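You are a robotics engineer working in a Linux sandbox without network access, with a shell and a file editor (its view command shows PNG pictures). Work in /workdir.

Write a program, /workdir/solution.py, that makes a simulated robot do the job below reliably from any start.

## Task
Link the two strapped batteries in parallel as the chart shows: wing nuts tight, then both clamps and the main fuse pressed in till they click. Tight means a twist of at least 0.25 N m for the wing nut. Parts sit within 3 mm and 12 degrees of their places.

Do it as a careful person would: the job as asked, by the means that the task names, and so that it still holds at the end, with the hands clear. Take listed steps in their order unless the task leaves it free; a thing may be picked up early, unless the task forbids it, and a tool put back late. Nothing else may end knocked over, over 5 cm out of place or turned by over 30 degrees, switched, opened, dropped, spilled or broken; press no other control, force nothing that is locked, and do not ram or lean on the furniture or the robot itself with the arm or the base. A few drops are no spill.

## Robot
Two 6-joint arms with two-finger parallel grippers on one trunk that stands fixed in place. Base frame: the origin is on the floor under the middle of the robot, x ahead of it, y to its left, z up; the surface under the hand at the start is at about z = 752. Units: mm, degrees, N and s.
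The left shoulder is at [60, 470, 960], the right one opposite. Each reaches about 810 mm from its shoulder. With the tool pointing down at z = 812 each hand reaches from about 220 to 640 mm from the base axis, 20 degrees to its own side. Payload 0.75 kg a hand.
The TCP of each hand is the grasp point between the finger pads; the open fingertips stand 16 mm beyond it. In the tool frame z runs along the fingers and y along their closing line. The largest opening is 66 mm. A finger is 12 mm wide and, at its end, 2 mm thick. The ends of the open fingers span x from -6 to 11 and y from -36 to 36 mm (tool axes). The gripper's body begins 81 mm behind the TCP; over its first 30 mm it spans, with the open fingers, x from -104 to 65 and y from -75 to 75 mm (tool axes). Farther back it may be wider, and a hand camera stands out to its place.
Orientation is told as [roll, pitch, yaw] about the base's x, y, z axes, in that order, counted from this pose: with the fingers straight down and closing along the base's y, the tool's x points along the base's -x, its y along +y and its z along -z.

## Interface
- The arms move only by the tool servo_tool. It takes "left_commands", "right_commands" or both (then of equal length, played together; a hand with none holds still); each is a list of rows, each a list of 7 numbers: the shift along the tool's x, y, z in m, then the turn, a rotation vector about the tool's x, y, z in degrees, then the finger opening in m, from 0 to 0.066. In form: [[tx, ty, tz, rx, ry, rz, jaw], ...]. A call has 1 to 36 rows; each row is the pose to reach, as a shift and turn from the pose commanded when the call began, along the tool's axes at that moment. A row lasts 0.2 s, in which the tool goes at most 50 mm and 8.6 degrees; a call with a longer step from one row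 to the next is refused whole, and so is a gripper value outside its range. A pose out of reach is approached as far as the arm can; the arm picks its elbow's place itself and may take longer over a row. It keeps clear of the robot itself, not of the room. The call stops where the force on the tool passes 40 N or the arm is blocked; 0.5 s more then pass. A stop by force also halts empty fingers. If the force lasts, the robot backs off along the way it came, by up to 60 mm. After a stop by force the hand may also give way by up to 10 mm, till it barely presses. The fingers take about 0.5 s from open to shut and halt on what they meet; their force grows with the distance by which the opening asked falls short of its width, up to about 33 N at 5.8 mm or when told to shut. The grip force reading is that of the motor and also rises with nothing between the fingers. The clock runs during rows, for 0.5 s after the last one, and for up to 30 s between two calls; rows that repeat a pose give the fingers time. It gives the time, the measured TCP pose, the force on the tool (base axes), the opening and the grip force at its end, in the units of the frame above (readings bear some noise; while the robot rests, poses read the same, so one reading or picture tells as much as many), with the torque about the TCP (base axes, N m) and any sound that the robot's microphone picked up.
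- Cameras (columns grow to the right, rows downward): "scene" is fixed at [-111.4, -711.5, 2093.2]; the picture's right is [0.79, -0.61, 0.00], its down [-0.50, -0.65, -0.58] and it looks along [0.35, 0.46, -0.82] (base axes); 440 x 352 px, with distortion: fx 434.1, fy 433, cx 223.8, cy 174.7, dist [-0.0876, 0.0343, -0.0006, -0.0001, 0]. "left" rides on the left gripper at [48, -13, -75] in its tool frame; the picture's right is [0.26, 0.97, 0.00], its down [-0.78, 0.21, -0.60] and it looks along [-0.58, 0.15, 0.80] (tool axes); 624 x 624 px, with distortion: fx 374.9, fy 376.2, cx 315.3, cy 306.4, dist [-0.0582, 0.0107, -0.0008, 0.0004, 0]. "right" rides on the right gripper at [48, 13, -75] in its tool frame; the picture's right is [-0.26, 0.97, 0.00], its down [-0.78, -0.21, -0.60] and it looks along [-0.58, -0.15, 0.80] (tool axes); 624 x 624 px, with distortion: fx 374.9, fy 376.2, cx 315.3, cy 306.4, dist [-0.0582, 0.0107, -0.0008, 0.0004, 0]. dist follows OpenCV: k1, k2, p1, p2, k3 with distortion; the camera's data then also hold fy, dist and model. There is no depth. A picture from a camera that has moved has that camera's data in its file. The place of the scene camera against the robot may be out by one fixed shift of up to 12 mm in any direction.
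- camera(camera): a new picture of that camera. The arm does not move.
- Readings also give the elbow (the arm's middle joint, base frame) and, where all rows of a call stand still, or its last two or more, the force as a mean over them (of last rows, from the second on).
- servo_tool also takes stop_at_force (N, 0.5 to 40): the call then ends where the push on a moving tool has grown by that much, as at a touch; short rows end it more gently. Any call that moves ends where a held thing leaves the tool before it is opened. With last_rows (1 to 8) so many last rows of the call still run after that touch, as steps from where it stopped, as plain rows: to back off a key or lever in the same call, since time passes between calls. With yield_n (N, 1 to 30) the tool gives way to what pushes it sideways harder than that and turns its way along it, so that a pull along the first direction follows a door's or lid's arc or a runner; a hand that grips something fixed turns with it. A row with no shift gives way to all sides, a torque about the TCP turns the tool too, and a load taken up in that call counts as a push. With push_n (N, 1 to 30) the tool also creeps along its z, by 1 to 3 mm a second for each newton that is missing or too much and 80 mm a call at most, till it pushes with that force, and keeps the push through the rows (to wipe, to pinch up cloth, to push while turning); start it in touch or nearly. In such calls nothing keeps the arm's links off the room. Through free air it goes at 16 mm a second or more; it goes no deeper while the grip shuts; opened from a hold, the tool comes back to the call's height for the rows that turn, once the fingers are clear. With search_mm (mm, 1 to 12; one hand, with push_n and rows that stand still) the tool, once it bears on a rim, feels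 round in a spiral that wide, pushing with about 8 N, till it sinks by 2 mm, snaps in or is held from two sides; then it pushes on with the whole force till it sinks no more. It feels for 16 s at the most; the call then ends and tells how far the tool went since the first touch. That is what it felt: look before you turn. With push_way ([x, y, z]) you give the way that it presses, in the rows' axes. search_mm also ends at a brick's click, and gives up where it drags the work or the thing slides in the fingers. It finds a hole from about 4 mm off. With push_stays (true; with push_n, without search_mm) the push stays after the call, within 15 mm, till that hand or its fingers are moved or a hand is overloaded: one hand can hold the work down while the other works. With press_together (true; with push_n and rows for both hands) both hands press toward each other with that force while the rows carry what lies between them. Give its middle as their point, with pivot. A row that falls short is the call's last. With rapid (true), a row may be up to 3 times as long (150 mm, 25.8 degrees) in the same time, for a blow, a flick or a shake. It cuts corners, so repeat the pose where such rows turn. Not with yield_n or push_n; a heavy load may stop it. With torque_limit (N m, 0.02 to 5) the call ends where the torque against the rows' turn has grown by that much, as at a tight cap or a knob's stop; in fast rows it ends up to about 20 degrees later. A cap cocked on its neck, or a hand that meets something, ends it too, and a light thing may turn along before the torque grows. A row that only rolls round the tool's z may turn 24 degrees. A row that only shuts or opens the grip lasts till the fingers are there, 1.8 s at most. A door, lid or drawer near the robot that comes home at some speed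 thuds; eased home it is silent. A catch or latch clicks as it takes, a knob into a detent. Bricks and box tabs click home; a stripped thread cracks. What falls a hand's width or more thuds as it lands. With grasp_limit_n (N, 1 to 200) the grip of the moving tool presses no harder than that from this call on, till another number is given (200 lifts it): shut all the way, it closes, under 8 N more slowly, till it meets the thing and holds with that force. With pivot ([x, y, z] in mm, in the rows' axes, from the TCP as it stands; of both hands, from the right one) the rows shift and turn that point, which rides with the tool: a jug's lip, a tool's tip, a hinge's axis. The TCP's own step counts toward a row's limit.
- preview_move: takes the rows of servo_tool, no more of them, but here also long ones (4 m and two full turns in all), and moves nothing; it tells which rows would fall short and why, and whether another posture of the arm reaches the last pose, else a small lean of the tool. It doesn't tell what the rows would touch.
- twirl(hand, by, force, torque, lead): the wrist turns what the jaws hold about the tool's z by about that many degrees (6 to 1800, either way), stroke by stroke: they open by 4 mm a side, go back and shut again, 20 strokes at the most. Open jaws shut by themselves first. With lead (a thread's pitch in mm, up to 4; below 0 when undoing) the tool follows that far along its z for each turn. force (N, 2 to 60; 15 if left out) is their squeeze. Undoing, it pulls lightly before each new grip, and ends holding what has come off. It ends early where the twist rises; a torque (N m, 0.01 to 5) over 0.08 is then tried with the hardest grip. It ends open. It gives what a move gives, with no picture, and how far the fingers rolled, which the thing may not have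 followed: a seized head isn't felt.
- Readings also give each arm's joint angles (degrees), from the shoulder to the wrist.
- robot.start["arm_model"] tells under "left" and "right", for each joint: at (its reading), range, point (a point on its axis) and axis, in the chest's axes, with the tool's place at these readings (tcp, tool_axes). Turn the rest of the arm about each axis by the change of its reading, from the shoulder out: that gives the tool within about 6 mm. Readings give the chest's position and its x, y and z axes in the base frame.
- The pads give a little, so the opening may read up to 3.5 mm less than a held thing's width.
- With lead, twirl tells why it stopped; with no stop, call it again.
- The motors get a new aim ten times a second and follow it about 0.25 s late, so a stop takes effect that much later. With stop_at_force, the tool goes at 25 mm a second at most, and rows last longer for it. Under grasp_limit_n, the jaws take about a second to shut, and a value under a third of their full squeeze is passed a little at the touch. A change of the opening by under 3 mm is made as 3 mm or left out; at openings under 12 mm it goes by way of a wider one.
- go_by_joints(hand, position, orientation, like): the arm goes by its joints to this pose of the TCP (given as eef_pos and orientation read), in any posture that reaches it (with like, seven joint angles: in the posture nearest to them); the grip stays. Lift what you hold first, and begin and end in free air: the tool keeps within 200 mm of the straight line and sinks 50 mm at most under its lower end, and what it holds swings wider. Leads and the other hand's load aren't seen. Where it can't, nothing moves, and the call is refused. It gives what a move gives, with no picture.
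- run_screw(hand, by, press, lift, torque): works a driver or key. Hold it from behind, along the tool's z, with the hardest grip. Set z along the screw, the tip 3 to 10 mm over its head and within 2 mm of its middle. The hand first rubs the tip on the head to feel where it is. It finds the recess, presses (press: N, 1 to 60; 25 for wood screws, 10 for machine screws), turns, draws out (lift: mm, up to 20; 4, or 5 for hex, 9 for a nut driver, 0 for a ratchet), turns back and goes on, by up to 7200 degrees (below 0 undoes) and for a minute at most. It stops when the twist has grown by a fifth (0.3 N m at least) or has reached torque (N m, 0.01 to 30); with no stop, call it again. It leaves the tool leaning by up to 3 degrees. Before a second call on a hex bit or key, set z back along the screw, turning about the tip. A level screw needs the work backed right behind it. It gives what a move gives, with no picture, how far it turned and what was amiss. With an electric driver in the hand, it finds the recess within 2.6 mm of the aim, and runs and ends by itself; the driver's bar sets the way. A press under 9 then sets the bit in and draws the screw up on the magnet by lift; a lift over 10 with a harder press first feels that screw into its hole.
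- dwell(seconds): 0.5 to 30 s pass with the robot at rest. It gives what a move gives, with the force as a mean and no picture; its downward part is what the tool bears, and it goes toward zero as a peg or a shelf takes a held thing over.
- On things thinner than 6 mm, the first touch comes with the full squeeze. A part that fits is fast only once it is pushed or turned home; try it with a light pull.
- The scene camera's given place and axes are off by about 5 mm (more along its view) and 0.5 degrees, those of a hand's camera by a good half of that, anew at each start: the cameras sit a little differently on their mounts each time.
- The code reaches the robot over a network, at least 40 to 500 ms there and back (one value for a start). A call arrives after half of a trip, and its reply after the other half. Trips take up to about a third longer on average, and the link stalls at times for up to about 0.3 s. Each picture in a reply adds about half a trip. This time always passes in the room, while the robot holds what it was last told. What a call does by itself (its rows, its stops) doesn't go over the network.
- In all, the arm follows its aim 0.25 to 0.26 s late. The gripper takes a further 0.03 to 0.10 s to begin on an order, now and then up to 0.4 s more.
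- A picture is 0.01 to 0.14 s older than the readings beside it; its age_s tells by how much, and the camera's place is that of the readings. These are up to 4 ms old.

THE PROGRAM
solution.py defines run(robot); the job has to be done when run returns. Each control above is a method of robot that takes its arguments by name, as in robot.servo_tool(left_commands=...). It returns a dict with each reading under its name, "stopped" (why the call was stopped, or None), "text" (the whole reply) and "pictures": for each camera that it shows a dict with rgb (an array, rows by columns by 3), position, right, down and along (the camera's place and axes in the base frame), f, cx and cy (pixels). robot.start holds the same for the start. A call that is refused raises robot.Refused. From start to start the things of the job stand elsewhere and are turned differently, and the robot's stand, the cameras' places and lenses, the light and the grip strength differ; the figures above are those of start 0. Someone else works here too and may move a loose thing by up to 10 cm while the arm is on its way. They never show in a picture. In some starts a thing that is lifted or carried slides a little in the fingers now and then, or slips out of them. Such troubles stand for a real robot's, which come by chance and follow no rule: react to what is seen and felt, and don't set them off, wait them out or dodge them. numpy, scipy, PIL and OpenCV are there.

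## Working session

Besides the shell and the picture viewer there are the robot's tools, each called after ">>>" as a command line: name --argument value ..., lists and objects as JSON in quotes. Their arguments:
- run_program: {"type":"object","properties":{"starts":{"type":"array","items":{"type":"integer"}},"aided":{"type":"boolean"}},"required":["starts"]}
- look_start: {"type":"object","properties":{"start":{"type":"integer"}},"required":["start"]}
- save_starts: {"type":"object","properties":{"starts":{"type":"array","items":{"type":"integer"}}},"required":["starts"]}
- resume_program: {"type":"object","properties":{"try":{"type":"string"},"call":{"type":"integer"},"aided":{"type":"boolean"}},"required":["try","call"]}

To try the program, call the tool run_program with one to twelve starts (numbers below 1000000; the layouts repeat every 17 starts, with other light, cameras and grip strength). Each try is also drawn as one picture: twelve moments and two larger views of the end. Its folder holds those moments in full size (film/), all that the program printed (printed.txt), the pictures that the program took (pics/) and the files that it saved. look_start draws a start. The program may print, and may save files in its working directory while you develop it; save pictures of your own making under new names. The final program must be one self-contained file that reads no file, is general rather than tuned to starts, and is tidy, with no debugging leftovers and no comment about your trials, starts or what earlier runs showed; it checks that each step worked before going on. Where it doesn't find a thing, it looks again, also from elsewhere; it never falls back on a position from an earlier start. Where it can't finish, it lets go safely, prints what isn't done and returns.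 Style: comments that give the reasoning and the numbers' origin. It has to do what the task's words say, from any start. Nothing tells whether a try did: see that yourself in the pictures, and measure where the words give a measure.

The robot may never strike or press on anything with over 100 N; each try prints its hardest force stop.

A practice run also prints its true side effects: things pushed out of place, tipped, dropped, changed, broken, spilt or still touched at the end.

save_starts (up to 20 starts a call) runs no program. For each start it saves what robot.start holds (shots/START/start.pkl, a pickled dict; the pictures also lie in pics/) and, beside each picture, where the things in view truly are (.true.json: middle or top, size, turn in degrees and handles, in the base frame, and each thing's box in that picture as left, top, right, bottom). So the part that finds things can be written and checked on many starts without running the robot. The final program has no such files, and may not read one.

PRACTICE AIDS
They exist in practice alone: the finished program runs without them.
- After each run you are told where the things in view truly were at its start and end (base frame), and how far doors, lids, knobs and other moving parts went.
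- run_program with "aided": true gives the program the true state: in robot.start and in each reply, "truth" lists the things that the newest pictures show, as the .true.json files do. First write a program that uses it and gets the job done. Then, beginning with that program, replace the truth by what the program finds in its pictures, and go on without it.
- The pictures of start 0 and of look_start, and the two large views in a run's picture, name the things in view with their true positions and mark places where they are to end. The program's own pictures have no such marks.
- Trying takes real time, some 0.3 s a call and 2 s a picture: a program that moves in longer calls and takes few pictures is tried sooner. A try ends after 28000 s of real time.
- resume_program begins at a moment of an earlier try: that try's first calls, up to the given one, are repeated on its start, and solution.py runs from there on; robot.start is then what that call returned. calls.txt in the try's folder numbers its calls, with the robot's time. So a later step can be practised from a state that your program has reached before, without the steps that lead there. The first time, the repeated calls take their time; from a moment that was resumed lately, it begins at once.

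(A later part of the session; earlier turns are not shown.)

```bash
cd /workdir; cat src/p1_geom.py src/p5_motion.py
```

```text
from collections import namedtuple

import cv2
import numpy as np
from scipy.optimize import least_squares, minimize
from scipy.spatial import ConvexHull
from scipy.spatial.transform import Rotation

# ------------------------------------------------------------------ poses
# A pose is a 4 x 4 matrix (mm). A small change of one is six numbers: a shift (mm) and a turn
# about its own origin (a rotation vector in degrees), both along the outer frame's axes.

X, Y, Z = np.eye(3)
HANDS = ("left", "right")
SIDE = {"left": 1.0, "right": -1.0}
DOWN = np.diag([-1.0, 1.0, -1.0])       # the tool's axes at orientation [0, 0, 0]
inv = np.linalg.inv
norm = np.linalg.norm


def unit(v):
    return v / np.maximum(norm(v, axis=-1, keepdims=True), 1e-9)


def turn(vector):
    return Rotation.from_rotvec(vector, degrees=True).as_matrix()


def turn_of(rotation):
    return Rotation.from_matrix(rotation).as_rotvec(degrees=True)


def pose(place=(0, 0, 0), rotation=np.eye(3)):
    result = np.eye(4)
    result[:3, :3], result[:3, 3] = rotation, place
    return result


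def upright(place, yaw=0.0):
    return pose(place, turn(Z * yaw))


def at(frame, points):
    return np.asarray(points, float) @ frame[:3, :3].T + frame[:3, 3]


def shifted(frame, shift):
    return pose(frame[:3, 3] + shift, frame[:3, :3])


def nudged(frame, change):
    return pose(frame[:3, 3] + change[:3], turn(change[3:]) @ frame[:3, :3])


def change_to(start, end):
    return np.r_[end[:3, 3] - start[:3, 3], turn_of(end[:3, :3] @ start[:3, :3].T)]


def turned_about(frame, point, vector):
    rotation = turn(vector)
    return pose(point + rotation @ (frame[:3, 3] - point), rotation @ frame[:3, :3])


def heading(vector):
    return np.degrees(np.arctan2(vector[1], vector[0]))


def way(yaw):
    return turn(Z * yaw)[:, 0]


def wrap(angle, period=360.0):
    return (angle + period / 2) % period - period / 2


def angle_between(a, b):
    return np.degrees(np.arccos(np.clip(unit(a) @ unit(b), -1, 1)))


def in_axes(covariance, rotation):
    """The covariance of a pose change, given along the rotation's axes, in the outer frame's."""
    both = np.kron(np.eye(2), rotation)
    return both @ covariance @ both.T


def carried(covariance, offset):
    """The covariance of a pose change, told about a point this far from its origin."""
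    lever = np.eye(6)
    lever[:3, 3:] = np.cross(np.radians(np.eye(3)), offset).T
    return lever @ covariance @ lever.T


def spread(*sigmas):
    return np.diag(np.square(sigmas, dtype=float))


# ------------------------------------------------------------------ the arms' kinematics
# Lengths and joint ranges from robot.start["arm_model"]; the joint that never moves is left out.

UPPER_ARM, FOREARM, WRIST_TO_TCP = np.array([60.0, 0.0, 300.0]), 300.0, 199.7
FULL_REACH = norm(UPPER_ARM) + FOREARM
JOINT_LOW = np.array([-175, -104, 2, -175, -105, -175])
JOINT_HIGH = np.array([175, 70, 178, 175, 126, 175])


def shoulder(hand):
    return np.array([60.0, 470.0 * SIDE[hand], 960.0])


def _about_y(angle):
    return np.array([[np.cos(angle), 0, np.sin(angle)], [0, 1, 0], [-np.sin(angle), 0, np.cos(angle)]])


def _about_z(angle):
    return np.array([[np.cos(angle), -np.sin(angle), 0], [np.sin(angle), np.cos(angle), 0], [0, 0, 1]])


def forward(hand, joints):
    q, sense = np.radians(joints), -SIDE[hand]
    upper = _about_z(sense * q[0]) @ _about_y(q[1])
    lower = upper @ _about_y(q[2])
    tool = lower @ _about_z(sense * q[3]) @ _about_y(q[4]) @ _about_z(sense * q[5])
    return pose(shoulder(hand) + upper @ UPPER_ARM + lower[:, 2] * FOREARM + tool[:, 2] * WRIST_TO_TCP, tool)


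def stretch(hand, tool):
    """The distance from the shoulder to the wrist."""
    return norm(tool[:3, 3] - tool[:3, 2] * WRIST_TO_TCP - shoulder(hand))


def backward(hand, tool):
    """The joints for a pose, elbow up; beyond the reach, those of the stretched arm."""
    wrist = tool[:3, 3] - tool[:3, 2] * WRIST_TO_TCP - shoulder(hand)
    upper, crank, sense = norm(UPPER_ARM), np.arctan2(UPPER_ARM[0], UPPER_ARM[2]), -SIDE[hand]
    bend = np.arccos(np.clip((wrist @ wrist - upper ** 2 - FOREARM ** 2) / (2 * upper * FOREARM), -1, 1))
    swing = np.arctan2(wrist[1], wrist[0])
    lean = (np.arctan2(norm(wrist[:2]), wrist[2]) - crank
            - np.arctan2(FOREARM * np.sin(bend), upper + FOREARM * np.cos(bend)))
    rest = (_about_z(swing) @ _about_y(lean + bend + crank)).T @ tool[:3, :3]
    return np.degrees([sense * swing, lean, bend + crank, sense * np.arctan2(rest[1, 2], rest[0, 2]),
                       np.arccos(np.clip(rest[2, 2], -1, 1)), sense * np.arctan2(rest[2, 1], -rest[2, 0])])


def aimed(place, yaw=0.0, tilt=0.0, toward=None):
    """A tool pose: fingers down, turned by yaw, then leant so that they point out toward a heading."""
    lean = turn(np.cross(way(yaw if toward is None else toward), Z) * tilt)
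    return pose(place, lean @ turn(Z * yaw) @ DOWN)


# ------------------------------------------------------------------ moving the arms

class Trouble(Exception):
    """A step didn't work out."""


def read_pose(reply, hand):
    rotation = Rotation.from_euler("xyz", reply[hand + "_orientation"], degrees=True).as_matrix()
    return pose(reply[hand + "_eef_pos"], rotation @ DOWN)


def camera_pose(picture):
    axes = np.array([picture["right"], picture["down"], picture["along"]]).T
    return pose(picture["position"], Rotation.from_matrix(axes).as_matrix())


def between(start, end, fraction):
    return nudged(start, fraction * change_to(start, end))


def interpolated(start, end, shift, spin):
    """Poses from after start up to end, in equal steps of at most shift mm and spin degrees."""
    change = change_to(start, end)
    count = int(np.ceil(max(1, norm(change[:3]) / shift, norm(change[3:]) / spin) - 1e-6))
    return [between(start, end, k / count) for k in range(1, count + 1)]


# The joints are springs with dry friction. Each comes to rest short of its command by its dead band
# and sags under the weight beyond it; both were fitted to the readings of small free moves (degrees).
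DEAD_BAND = np.array([0.38, 0.68, 0.34, 0.12, 0.06, 0.3])
FINGERTIP = np.array([5.0, 0.0, FINGER_TIP_Z])


def sag(joints):
    q = np.radians(joints)
    upper, lower = _about_y(q[1]), _about_y(q[1] + q[2])
    hand = 0.085 * (lower @ _about_z(q[3]) @ _about_y(q[4]))[:, 2]
    fore = 0.45 * lower[0, 2] + hand[0]
    roll = np.cross(lower[:, 2], hand)[2]
    pitch = np.cross(lower @ _about_z(q[3]) @ Y, hand)[2]
    return np.array([0, -1.65 * (0.002 * (upper @ UPPER_ARM)[0] + fore), -1.6 * fore, 10 * roll, 10 * pitch, 0])


def dead_band(step):
    """After a fast step the arm's swing carries the first joint over more than half of its dead band."""
    return DEAD_BAND * np.r_[1 - 0.3 * min(abs(step[0]), 2), np.ones(5)]


def by_wrist(hand, tool, point, place):
    """The pose that brings a point of the tool to a place with the two shoulder joints at rest.
    They have the widest dead bands, so small or quick moves are best made without them."""
    joints, level = backward(hand, tool), tool[:3, 1]

    def miss(q):
        moved = forward(hand, np.r_[joints[:2], q])
        return np.r_[at(moved, point) - place, 100 * moved[:3, 0] @ level]
    q = joints[2:].copy()
    for _ in range(5):
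        now = miss(q)
        slope = np.array([miss(q + step) - now for step in 0.01 * np.eye(4)]).T / 0.01
        q -= np.linalg.solve(slope.T @ slope + 1e-3 * np.eye(4), slope.T @ now)
    return forward(hand, np.r_[joints[:2], q])


# One row: the pose that is wanted (true), the pose that is commanded for it, and the opening.
Row = namedtuple("Row", "aim command jaw")


class Rig:
    """The robot with its latest readings and its calibration."""

    def __init__(self, robot):
        self.robot = robot
        self.reply = robot.start
        self.calibration = Calibration({
            hand: inv(read_pose(robot.start, hand)) @ camera_pose(robot.start["pictures"][hand]) for hand in HANDS})
        self.left, self.right = Arm(self, "left"), Arm(self, "right")

    def call(self, name, **arguments):
        try:
            self.reply = getattr(self.robot, name)(**arguments)
        except self.robot.Refused as refusal:
            raise Trouble(f"the robot refused a move: {refusal}") from refusal
        return self.reply

    def play(self, paths, free=True, **options):
        """Sends {arm: rows} in calls of up to 36 rows. Gives why it stopped, or None.
        A free move touches nothing, so that its miss tells where the command really is."""
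        length = max(len(rows) for rows in paths.values())
        paths = {arm: rows + rows[-1:] * (length - len(rows)) for arm, rows in paths.items()}
        for first in range(0, length, 36):
            parts = {arm: rows[first:first + 36] for arm, rows in paths.items()}
            before = {arm: backward(arm.hand, arm.read) for arm in paths}
            commands = {arm.hand + "_commands": [arm.numbers(row) for row in rows] for arm, rows in parts.items()}
            stopped = self.call("servo_tool", **commands, **options)["stopped"]
            for arm, rows in parts.items():
                arm.aim, arm.commanded, arm.jaw = rows[-1]
                if stopped or f"{arm.hand} hand out of reach" in self.reply["text"]:
                    arm.lose_track()
                elif free:
                    arm.keep_track(before[arm], rows)
            if stopped:
                return stopped
        return None


class Arm:
    """One arm. Poses are true ones (calibrated), apart from read and commanded, which are the motors'."""

    def __init__(self, rig, hand):
        self.rig, self.hand, self.side = rig, hand, SIDE[hand]
        self.jaw = min(self.opening, 66.0)
        self.lose_track()
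        self.commanded[:3, :3] = DOWN           # the arms begin with the fingers told to point straight down

    @property
    def read(self):
        return read_pose(self.rig.reply, self.hand)

    @property
    def joints(self):
        return np.delete(np.array(self.rig.reply[self.hand + "_joint angles"], float), 2)

    @property
    def opening(self):
        return self.rig.reply[self.hand + "_gripper_width"]

    @property
    def force(self):
        return np.array(self.rig.reply[self.hand + "_contact_force"], float)

    @property
    def torque(self):
        return np.array(self.rig.reply[self.hand + "_ft_torque"], float)

    @property
    def tool(self):
        return self.rig.calibration.true_tool(self.hand, self.read, self.joints)

    def look(self):
        picture = self.rig.robot.camera(camera=self.hand)["pictures"][self.hand]
        return View(picture, self.rig.calibration, self.hand, self.read, self.joints, self.opening)

    def numbers(self, row):
        step = inv(self.commanded) @ row.command
        return [float(v) for v in (*step[:3, 3] / 1000, *turn_of(step[:3, :3]), np.clip(row.jaw, 0, 66) / 1000)]

    def rest(self, command):
        """Where the joints would come to rest under a command, if they had no friction."""
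        joints = backward(self.hand, command)
        return joints - sag(joints)

    def lose_track(self):
        """Rows count from the commanded pose, which no reading gives; after a stop it has to be guessed."""
        joints = backward(self.hand, self.read)
        self.aim, self.commanded, self.doubt = self.tool, forward(self.hand, joints + sag(joints)), 1.0

    def keep_track(self, joints, rows):
        """Corrects the guess of the commanded pose by how far the joints ended from where they should."""
        for row in rows:
            rest = self.rest(row.command)
            band = dead_band(rest - joints)
            joints = np.clip(joints, rest - band, rest + band)
        miss = np.clip(joints - backward(self.hand, self.read), -3 * self.doubt, 3 * self.doubt)
        command = backward(self.hand, self.commanded)
        self.commanded = forward(self.hand, command - self.doubt * miss) @ inv(forward(self.hand, command)) @ self.commanded
        self.doubt = max(0.4, 0.75 * self.doubt)

    def rows(self, targets, jaw=None, speed=36.0, spin=7.5, after=None, led=1.0):
        """Rows through these poses, of about speed mm and spin degrees each, led by the joints' sag and
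        friction. They begin at the present aim, or follow the rows given as after."""
        rows = list(after or [])
        last = rows[-1] if rows else Row(self.aim, self.commanded, self.jaw)
        jaw = last.jaw if jaw is None else jaw
        read_tool, turn_limit = self.rig.calibration.read_tool, 8.4 if spin < 8.4 else 25.5      # rapid rows
        joints = backward(self.hand, read_tool(self.hand, last.aim) if rows else self.read)
        lead = np.clip((self.rest(last.command) - joints) / DEAD_BAND, -1, 1)
        for target in targets:
            for aim in interpolated(last.aim, target, speed, spin):
                step = backward(self.hand, read_tool(self.hand, aim)) - joints
                # A step of under 0.1 degrees is lost in the scatter of the friction: the lead changes gradually.
                joints, lead = joints + step, np.clip(lead + step / 0.05, -1, 1)
                command = forward(self.hand, joints + sag(joints) + led * lead * dead_band(step))
                rows += [Row(aim, part, jaw) for part in interpolated(last.command, command, 49.0, turn_limit)]
                last = rows[-1]
        return rows

    def go(self, *targets, jaw=None, speed=36.0, spin=7.5, **options):
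        return self.rig.play({self: self.rows(targets, jaw, speed, spin)}, **options)

    def settle(self, target, point=FINGERTIP, tolerance=0.7, tries=3):
        """Corrects what is left of the miss of a point of the tool after a free move to the target."""
        place = at(target, point)
        for _ in range(tries):
            miss = norm(place - at(self.tool, point))
            if miss < tolerance:
                break
            self.go(target if miss > 3.5 else by_wrist(self.hand, self.tool, point, place))
        self.aim = shifted(self.tool, place - at(self.tool, point))

    def grip(self, jaw, **options):
        return self.rig.play({self: [Row(self.aim, self.commanded, jaw)]}, free=False, **options)
```

```bash
cd /workdir; cat src/p2_vision.py src/p3_models.py
```

```text
# ------------------------------------------------------------------ shapes and their edges
# Things are found by laying a wire model over a picture and pulling its edges onto the picture's.
# An edge's kind says how its inner side differs from its outer one.

ANY, LIGHT, DARK, RED, YELLOW, BLUE, UNRED, UNYELLOW, HIDDEN = range(9)
KIND_CHANNEL = np.array([0, 0, 0, 1, 2, 2, 1, 2])       # brightness, redness, yellowness
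KIND_SIGN = np.array([0, 1, -1, 1, 1, -1, -1, -1])
CHANNELS = np.array([[0.33, 0.34, 0.33], [1.0, -1.0, 0.0], [0.5, 0.5, -1.0]], np.float32)


class Shape:
    """Edge samples plus the convex solids that may hide them."""

    def __init__(self, step=2.0):
        self.step = step
        self.rows, self.cones, self.solids = [], [], []

    def _add(self, points, tangent, out, face1, face2, outline, crease):
        vectors = np.broadcast_arrays(points, tangent, out, face1, face2)
        self.rows.append(np.c_[np.hstack(vectors), np.tile([outline, crease], (len(points), 1))])

    def _fractions(self, length, step=None):
        count = max(1, int(round(length / (step or self.step))))
        return (np.arange(count)[:, None] + 0.5) / count

    def line(self, a, b, out, kind, step=None):
        """An edge that shows from every side."""
        a, b = np.asarray(a, float), np.asarray(b, float)
        self._add(a + (b - a) * self._fractions(norm(b - a), step), unit(b - a), out, 0 * Z, 0 * Z, kind, kind)
        return self

    def mark(self, corners, kind, sides=None, step=None):
        """A flat figure that faces up, its corners listed counter-clockwise."""
        corners = np.asarray(corners, float)
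        for i in sides or range(len(corners)):
            a, b = corners[i], corners[(i + 1) % len(corners)]
            self._add(a + (b - a) * self._fractions(norm(b - a), step), unit(b - a),
                      np.cross(unit(b - a), Z), Z, -Z, kind, HIDDEN)
        return self

    def rim(self, centre, face, radius, outline, crease=ANY, wall=1, step=None, arc=(0, 360)):
        """The round edge of a face: its outer edge (wall 1), a hole's (-1) or a flat mark's (0)."""
        face = unit(np.asarray(face, float))
        first = X if abs(face[0]) < 0.9 else Z
        span = np.radians(arc[1] - arc[0])
        angles = np.radians(arc[0]) + span * self._fractions(span * radius, step)
        radial = np.cos(angles) * first + np.sin(angles) * np.cross(face, first)
        self._add(centre + radius * radial, np.cross(face, radial), radial, face,
                  radial if wall > 0 else -face, outline, crease)
        return self

    def band(self, centre, axis, radius, kind):
        """A line round a level cylinder; the axis points from the line's inner side to its outer one."""
        angles = 2 * np.pi * self._fractions(2 * np.pi * radius)
        radial = np.cos(angles) * Z + np.sin(angles) * np.cross(axis, Z)
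        self._add(centre + radius * radial, np.cross(axis, radial), axis, radial, -radial, kind, HIDDEN)
        return self

    def cone(self, a, b, radius_a, radius_b, kind, solid=True, step=None):
        """The side of a cylinder or cone; its outline depends on the eye's place."""
        a, b = np.asarray(a, float), np.asarray(b, float)
        if kind != HIDDEN:
            self.cones.append((a, b, radius_a, radius_b, kind, self._fractions(norm(b - a), step)))
        if solid:
            axis = unit(b - a)
            first = X if abs(axis[0]) < 0.9 else Z
            angles = np.arange(12)[:, None] * np.pi / 6
            radial = np.cos(angles) * first + np.sin(angles) * np.cross(axis, first)
            self.block(np.r_[a + radius_a * radial, b + radius_b * radial], HIDDEN, HIDDEN)
        return self

    def block(self, corners, outline, crease=ANY, step=None, keep=None):
        """A convex solid; keep(points) picks the part of its edges that is really there."""
        corners = np.asarray(corners, float)
        hull = ConvexHull(corners)
        self.solids.append(np.unique(hull.equations.round(6), axis=0))
        if outline == HIDDEN and crease == HIDDEN:
            return self
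        edges = {}
        for i, triangle in enumerate(hull.simplices):
            for k, j in enumerate(hull.neighbors[i]):
                if j > i and hull.equations[i, :3] @ hull.equations[j, :3] < 0.95:
                    edges[tuple(sorted(np.delete(triangle, k)))] = hull.equations[[i, j], :3]
        for (i, j), faces in sorted(edges.items()):
            a, b = corners[i], corners[j]
            points = a + (b - a) * self._fractions(norm(b - a), step)
            points = points[keep(points)] if keep else points
            self._add(points, unit(b - a), faces.sum(0), *faces, outline, crease)
        return self

    def samples(self, eye):
        """Points, tangents, outward directions and kinds of the edges, seen from the eye."""
        rows = np.concatenate(self.rows) if self.rows else np.zeros((0, 17))
        to_eye = unit(eye - rows[:, :3])
        facing = [(rows[:, k:k + 3] * to_eye).sum(1) for k in (9, 12)]
        kinds = np.where(np.minimum(*facing) > 0.08, rows[:, 16], rows[:, 15])
        kinds[(np.maximum(*facing) < 0.08) & rows[:, 9:12].any(1)] = HIDDEN
        parts = [np.c_[rows[:, :9], kinds]]
        for a, b, radius_a, radius_b, kind, fractions in self.cones:
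            axis = unit(b - a)
            across = eye - a - axis * ((eye - a) @ axis)
            radius_at_eye = radius_a + (radius_b - radius_a) * ((eye - a) @ axis) / norm(b - a)
            lean = radius_at_eye / max(norm(across), 1e-6)
            for side in (1, -1):
                radial = (np.clip(lean, -1, 1) * unit(across)
                          + side * np.sqrt(max(0, 1 - lean ** 2)) * np.cross(axis, unit(across)))
                start, end = a + radius_a * radial, b + radius_b * radial
                rest = np.r_[unit(end - start), radial, kind if abs(lean) < 0.7 else HIDDEN]
                parts.append(np.c_[start + (end - start) * fractions, np.tile(rest, (len(fractions), 1))])
        rows = np.concatenate(parts)
        return rows[:, :3], rows[:, 3:6], rows[:, 6:9], rows[:, 9].astype(int)

    def hides(self, eye, points, margin=-0.25):
        """Which of the points lie behind a solid, grown by the margin."""
        hidden = np.zeros(len(points), bool)
        for planes in self.solids:
            start = planes[:, :3] @ eye + planes[:, 3] - margin
            rate = (points - eye) @ planes[:, :3].T
            with np.errstate(divide="ignore", invalid="ignore"):
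                crossing = -start / rate
            enters = np.where(rate < 0, crossing, 0).max(1)
            leaves = np.where(rate >= 0, crossing, 1).min(1)
            hidden |= np.maximum(enters, 0) < np.minimum(leaves, 1)
        return hidden


def box(xs, ys, zs):
    return np.array([(x, y, z) for x in xs for y in ys for z in zs], float)


def rectangle(x0, x1, y0, y1, z):
    return np.array([(x0, y0, z), (x1, y0, z), (x1, y1, z), (x0, y1, z)], float)


# A fitted pose; share is the part of the visible edge samples that found their edge, count their number.
Match = namedtuple("Match", "pose information share count")


class Picture:
    """One camera picture, with the search for edges in it. Points are in the camera's frame."""

    def __init__(self, data):
        self.rgb = np.ascontiguousarray(data["rgb"])
        self.focal = np.array([data["f"], data.get("fy", data["f"])])
        self.centre = np.array([data["cx"], data["cy"]])
        self.dist = np.array(data.get("dist", np.zeros(5)), float)
        self.size = np.array(self.rgb.shape[1::-1])
        self.channels = cv2.GaussianBlur(self.rgb.astype(np.float32), (0, 0), 0.7) @ CHANNELS.T
        self._slopes = {}
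        self.screens = []                # (shape, its pose in the camera's frame, margin): in the way

    def pixels(self, points):
        flat = points[..., :2] / np.maximum(points[..., 2:], 5.0)
        x, y = flat[..., 0], flat[..., 1]
        k1, k2, p1, p2 = self.dist[:4]
        r2 = np.minimum(x * x + y * y, 2.0)
        skew = np.stack([2 * p1 * x * y + p2 * (r2 + 2 * x * x), p1 * (r2 + 2 * y * y) + 2 * p2 * x * y], -1)
        return (flat * (1 + k1 * r2 + k2 * r2 ** 2)[..., None] + skew) * self.focal + self.centre

    def rays(self, pixels):
        matrix = np.array([[self.focal[0], 0, self.centre[0]], [0, self.focal[1], self.centre[1]], [0, 0, 1]])
        flat = cv2.undistortPoints(np.asarray(pixels, float).reshape(-1, 1, 2), matrix, self.dist)[:, 0]
        return np.c_[flat, np.ones(len(flat))]

    def shows(self, points, border=4):
        pixels = self.pixels(points)
        seen = (points[:, 2] > 20) & (pixels > border).all(1) & (pixels < self.size - 1 - border).all(1)
        for shape, frame, margin in self.screens:
            back = inv(frame)
            seen[seen] = ~shape.hides(back[:3, 3], at(back, points[seen]), margin)
        return seen

    def outline(self, shape, frame):
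        """The shape's visible edge samples: index, point, pixel, outward normal in the picture, kind."""
        eye = inv(frame)[:3, 3]
        points, tangents, outs, kinds = shape.samples(eye)
        index = np.flatnonzero((kinds != HIDDEN) & self.shows(at(frame, points)))
        index = index[~shape.hides(eye, points[index])]
        pixels, ahead, beside = (self.pixels(at(frame, points[index] + 0.2 * step))
                                 for step in (0, tangents[index], outs[index]))
        normals = unit(ahead - pixels)[:, ::-1] * [1, -1]
        normals *= np.where((normals * (beside - pixels)).sum(1) < 0, -1, 1)[:, None]
        return index, points[index], pixels, normals, kinds[index]

    def edges(self, pixels, normals, kinds, reach):
        """For each sample, how far along its normal the likeliest edge lies, and how clear it is (0 to 1)."""
        half = int(np.ceil(reach)) + 2
        steps = np.arange(-half, half + 1.0)
        tangents = normals[:, ::-1] * [1, -1]
        grid = pixels[:, None] + steps[:, None] * normals[:, None]
        profile = np.mean([cv2.remap(self.channels, (grid + side * tangents[:, None]).astype(np.float32), None,
                                     cv2.INTER_LINEAR, borderMode=cv2.BORDER_REPLICATE)
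                           for side in (-1.3, 0, 1.3)], 0)
        rows = np.arange(len(pixels))
        values = profile[rows, :, KIND_CHANNEL[kinds]]
        # Contrast as a share of the brightness there, so that shade and sunlight weigh alike.
        fall = (values[:, :-2] - values[:, 2:]) / (profile[:, :, 0].mean(1, keepdims=True) + 25)
        fall = np.where(KIND_SIGN[kinds, None] == 0, abs(fall), fall * KIND_SIGN[kinds, None])
        middle = fall[:, 1:-1]
        peaks = (middle >= fall[:, :-2]) & (middle > fall[:, 2:]) & (middle > 0)
        merit = peaks * np.sqrt(abs(middle)) * np.exp(-0.7 * (steps[2:-2] / reach) ** 2)
        best = merit.argmax(1)
        before, top, after = (fall[rows, best + k] for k in range(3))
        offset = steps[best + 2] + np.clip(0.5 * (after - before) / np.maximum(2 * top - before - after, 1e-6), -1, 1)
        # Grain makes steps of about 2 %; from 8 % on an edge is beyond doubt.
        return offset, np.clip((top - 0.02) / 0.06, 0, 1) * peaks[rows, best]

    def slopes(self, blur):
        """The channels' gradients at this blur, as shares of the brightness."""
        if blur not in self._slopes:
            smooth = cv2.GaussianBlur(self.channels, (0, 0), blur)
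            level = cv2.GaussianBlur(self.channels[..., :1], (0, 0), 2 * blur)[..., None] + 25
            self._slopes[blur] = np.stack([2 * blur * np.gradient(smooth, axis=k) / level for k in (1, 0)], -1)
        return self._slopes[blur]

    def _motion(self, frame, points):
        """How the points' pixels move with each of the six changes of the pose."""
        placed = at(frame, points)
        moves = [np.tile(axis, (len(points), 1)) for axis in np.eye(3)]
        moves += [np.cross(np.radians(axis), placed - frame[:3, 3]) for axis in np.eye(3)]
        return (self.pixels(placed + 0.01 * np.array(moves)) - self.pixels(placed)).transpose(1, 2, 0) / 0.01

    def candidates(self, shape, guess, covariance, keep):
        """Likely poses near the guess, from random tries on the blurred picture, and how near they are (px)."""
        _, points, pixels, normals, kinds = self.outline(shape, guess)
        if len(points) < 8:
            return [], 0
        some = np.linspace(0, len(points) - 1, min(len(points), 90)).astype(int)
        points, pixels, normals, kinds = points[some], pixels[some], normals[some], kinds[some]
        root = np.linalg.cholesky(covariance + 1e-9 * np.eye(6))
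        motion = self._motion(guess, points) @ root
        doubt = np.median(norm(np.einsum("ni,nik->nk", normals, motion), axis=1))
        if doubt < 2:
            return [guess], 2 + 1.5 * doubt
        blur = 1.5 if doubt < 12 else 2.5
        slopes = self.slopes(blur)
        random = np.random.default_rng(0)

        def merit(tries):
            moved = pixels + (tries @ motion.reshape(-1, 6).T).reshape(len(tries), -1, 2)
            u, v = np.clip(np.rint(moved), 0, self.size - 1).astype(int).transpose(2, 0, 1)
            slope = slopes[v, u, KIND_CHANNEL[kinds]]
            fall = -(slope * normals).sum(-1)
            fall = np.where(KIND_SIGN[kinds] == 0, abs(fall), fall * KIND_SIGN[kinds])
            askew = abs(slope[..., 0] * normals[:, 1] - slope[..., 1] * normals[:, 0])
            return np.sqrt(np.clip((fall - askew) / 0.2, 0, 1)).mean(1) - 0.003 * (tries ** 2).sum(1)

        tries = 1.2 * random.standard_normal((int(np.clip(25 * doubt ** 2, 600, 9000)), 6))
        best = tries[np.argsort(-merit(tries))[:24]]
        for scatter in (0.25, 0.15, 0.08):
            near = best[:, None] + scatter * random.standard_normal((len(best), 50, 6))
            near[:, 0] = best
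            best = near[np.arange(len(best)), merit(near.reshape(-1, 6)).reshape(len(best), -1).argmax(1)]
        chosen = []
        for one in best[np.argsort(-merit(best))]:
            if all(norm(motion @ (one - other), axis=1).mean() > 2 * blur for other in chosen):
                chosen.append(one)
        return [nudged(guess, root @ one) for one in chosen[:keep]], 2.5 * blur

    def refine(self, shape, frame, guess, covariance, reach):
        """Pulls the pose onto the edges. Gives it with its information matrix and the edges' support."""
        prior = inv(covariance + 1e-9 * np.eye(6))
        for reach in (reach, max(0.6 * reach, 2.5), 2.5, 2.0):
            _, points, pixels, normals, kinds = self.outline(shape, frame)
            if len(points) < 8:
                return Match(frame, np.zeros((6, 6)), 0.0, 0.0)
            offsets, clear = self.edges(pixels, normals, kinds, reach)
            motion = np.einsum("ni,nik->nk", normals, self._motion(frame, points))
            step = np.zeros(6)
            for softness in (1.0, 0.5, 0.3, 0.3):
                # Neighbouring samples err together: each counts for 0.7 px, and 80 of them at most.
                weights = clear / (1 + ((offsets - motion @ step) / (softness * reach)) ** 2) ** 2
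                weights *= min(1, 80 / len(points)) / 0.7 ** 2
                information = motion.T @ (motion * weights[:, None])
                step = np.linalg.solve(information + prior,
                                       motion.T @ (weights * offsets) + prior @ change_to(frame, guess))
            frame = nudged(frame, step)
        support = clear * np.exp(-((offsets - motion @ step) / 1.3) ** 2)
        return Match(frame, information, support.mean(), support.sum())

    def match(self, shape, guesses, covariance, keep=3):
        """The shape's best pose near any of the guesses."""
        best = Match(guesses[0], np.zeros((6, 6)), 0.0, 0.0)
        for guess in guesses:
            starts, reach = self.candidates(shape, guess, covariance, keep)
            for start in starts:
                found = self.refine(shape, start, guess, covariance, reach)
                if found.share * np.sqrt(found.count) > best.share * np.sqrt(best.count):
                    best = found
        return best


# ------------------------------------------------------------------ the things' shapes (mm)
# Sizes were measured from calibrated close-up pictures of the parts.

# The battery pair's frame: between the four studs, level with the washers' tops; the + end is at -x.
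STUD_X, POST_X, TERMINAL_Y = 135.0, 75.0, 100.0
STUD_HEIGHT, POST_HEIGHT = 13.0, 17.0
TABLE_BELOW_WASHERS = 178.0


def plus_sign(long, half):
    arm = np.array([(long, -half), (long, half), (half, half)])
    return np.concatenate([arm @ turn(Z * -90 * k)[:2, :2] for k in range(4)])


def battery_shape():
    shape = Shape(4.0)
    plus = plus_sign(13.8, 3.3)
    for y in (TERMINAL_Y, -TERMINAL_Y):
        for end in (1, -1):
            stud, post = np.array([end * STUD_X, y, 0]), np.array([end * POST_X, y, 0])
            shape.rim(stud, Z, 10.72, YELLOW, wall=0, step=2.5)
            shape.cone(stud, stud + Z * 11.8, 4.04, 4.04, UNYELLOW, step=2.5)
            shape.cone(post, post + Z * 16, 7.9, 7.9, HIDDEN).rim(post + Z * 16, Z, 7.9, LIGHT, LIGHT, step=2.5)
        shape.mark(rectangle(-141, -64.5, y - 15.2, y + 15.2, -0.25), RED, [0, 2])
        shape.mark(rectangle(-149.9, -55.5, y - 6, y + 6, -0.25), RED, [1, 3])
        shape.mark(np.c_[plus + [-STUD_X, y + 55], np.full(12, -1.7)], RED, step=3)
        shape.mark(rectangle(STUD_X - 3.45, STUD_X + 3.45, y + 41.1, y + 68.9, -1.7), LIGHT, step=3)
        shape.mark(rectangle(-12.5, 13.1, y - 70, y + 70, 11), BLUE, [1, 3], step=8)
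    return shape


FINGER_TIP_Z = 16.0
FINGER_TIP_X = (0.0, 10.0)


def finger_shape(opening):
    """Both fingers in the tool's frame. Their inner faces lean, so that the tips meet first."""
    shape = Shape()
    far, near = (np.array([x, 0, FINGER_TIP_Z]) for x in FINGER_TIP_X)
    far_root, near_root = far + [-14.7, 4.0, -40], near + [8.0, 18.1, -40]
    wedge = np.array([far, near, far + 2.6 * (far_root - far), near + 1.5 * (near_root - near),
                      near + [9.2, 5.6, -56], far + [-38, 45, -104], near + [9, 45, -104], near + [9, 10, -104]])
    bulge = box((0, near[0] + 12), (6, 42), (-40, -85))
    for mirror in ([1, 1, 1], [1, -1, 1]):
        def put(points):
            return (points + Y * opening / 2) * mirror
        for a, b, out in ((far, near, Z), (far, far_root, -X - Y), (near + 0.3 * Y, near_root, X + Y)):
            shape.line(put(a + 0.05 * (b - a)), put(b - 0.05 * (b - a)), out * mirror, DARK, step=2.0)
        shape.block(put(wedge), HIDDEN, HIDDEN).block(put(bulge), HIDDEN, HIDDEN)
    return shape


# A ring lug: under the ring's middle, with x toward the cable.
LUG_PLATE, SLEEVE_AXIS, SLEEVE_RADIUS, SLEEVE_X = 1.8, 5.8, 6.45, (24.3, 52.3)


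def lug_shape(kind):
    start, end = (np.array([x, 0, SLEEVE_AXIS]) for x in SLEEVE_X)
    shape = Shape(2.0).rim(Z * LUG_PLATE, Z, 10.6, ANY, ANY, arc=(42, 318))
    shape.rim(Z * LUG_PLATE, Z, 4.65, ANY, ANY, wall=-1, step=1.5)
    shape.mark(rectangle(9, 19, -6.8, 6.8, LUG_PLATE), ANY, [0, 2])
    shape.cone(start - 5.3 * X, start, 6.0, 6.0, ANY).cone(start, end, SLEEVE_RADIUS, SLEEVE_RADIUS, kind)
    return shape.rim(start, -X, SLEEVE_RADIUS, kind, kind, step=1.5).rim(end, X, SLEEVE_RADIUS, kind, HIDDEN, step=1.5)


# A wing nut: under its hole, with x along the wings.
HUB_RADIUS, HUB_HEIGHT, WING_TIP, WING_TOP, WING_HALF = 8.5, 11.2, 18.9, 22.9, 1.9


def nut_shape():
    top = Z * HUB_HEIGHT
    shape = Shape(1.5).cone(0 * Z, top, HUB_RADIUS, HUB_RADIUS, ANY).rim(top, Z, HUB_RADIUS, ANY, ANY)
    shape.rim(top, Z, 4.43, DARK, DARK, wall=-1, step=1.0).rim(0 * Z, -Z, HUB_RADIUS, ANY, HIDDEN)
    wing = ((5.3, HUB_HEIGHT), (12.0, WING_TOP), (WING_TIP, WING_TOP), (18.65, 11.55), (7.0, 1.3))
    for end in (1, -1):
        shape.block([(end * x, y, z) for x, z in wing for y in (-WING_HALF, WING_HALF)], ANY, ANY,
                    keep=lambda points: (points[:, 2] > HUB_HEIGHT + 0.4) | (abs(points[:, 0]) > HUB_RADIUS))
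    return shape


# A push-on clamp: under its cap, with x toward the cable.
CAP_RADIUS, CAP_HEIGHT = 15.4, 24.0


def clamp_shape(kind):
    shoulder_z = Z * (CAP_HEIGHT - 2.3)
    shape = Shape(2.5).cone(0 * Z, shoulder_z, CAP_RADIUS, CAP_RADIUS, kind)
    shape.rim(shoulder_z, Z, CAP_RADIUS, kind, HIDDEN).rim(0 * Z, -Z, CAP_RADIUS, kind, HIDDEN)
    shape.cone((12, 0, 8.7), (44, 0, 8.7), 7.05, 7.05, HIDDEN).cone((18, 0, 8.7), (44, 0, 8.7), 7.05, 7.05, kind)
    sign = plus_sign(6.4, 1.53) if kind == RED else rectangle(-6.4, 6.4, -1.53, 1.53, 0)[:, :2]
    return shape.mark(np.c_[sign, np.full(len(sign), CAP_HEIGHT)], LIGHT, step=1.5)


# The fuse: its middle, with x along it.
FUSE_RADIUS, FUSE_HALF, LABEL_HALF = 11.1, 29.0, 17.85


def fuse_shape():
    shape = Shape(2.5).cone(-X * LABEL_HALF, X * LABEL_HALF, 10.6, 10.6, YELLOW)
    for end in (X, -X):
        shape.cone(end * LABEL_HALF, end * FUSE_HALF, FUSE_RADIUS, FUSE_RADIUS, ANY)
        shape.rim(end * FUSE_HALF, end, FUSE_RADIUS, ANY, ANY).band(end * LABEL_HALF, end, 10.7, YELLOW)
    return shape


# The fuse holder: the middle of its box's top, with y along the fuse and the feed cable toward -x.
HOLDER_HEIGHT, CLIP_FLOOR, CLIP_TOP, CLIP_Y = 22.0, 3.0, 19.5, (18.25, 29.45)


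def holder_shape():
    shape = Shape(2.0).block(box((-29.7, 29.7), (-50.1, 50.1), (-HOLDER_HEIGHT - 1, 0)), DARK, HIDDEN, step=5)
    for end in (1, -1):
        ys = end * np.array(CLIP_Y)
        shape.rim((21, end * 42.5, 1.7), Z, 3.9, LIGHT, wall=0, step=1.5)
        for side in (1, -1):
            leaf = ((11.65, 0), (13.7, 0), (14.1, CLIP_TOP), (12.5, CLIP_TOP))
            shape.block([(side * x, y, z) for x, z in leaf for y in ys], RED, HIDDEN,
                        keep=lambda points: (abs(points[:, 0]) > 13) | (points[:, 2] > 10))
        shape.block(box((-7.15, 7.15), (end * 30.6, end * 32.7), (0, 16)), RED, HIDDEN)
        shape.block(box((-11.65, 11.65), ys, (0, CLIP_FLOOR)), HIDDEN, HIDDEN)
    return shape


BATTERIES, NUT, FUSE, HOLDER = battery_shape(), nut_shape(), fuse_shape(), holder_shape()
LUGS = {"red": lug_shape(RED), "black": lug_shape(DARK)}
CLAMPS = {"red": clamp_shape(RED), "black": clamp_shape(DARK)}
```

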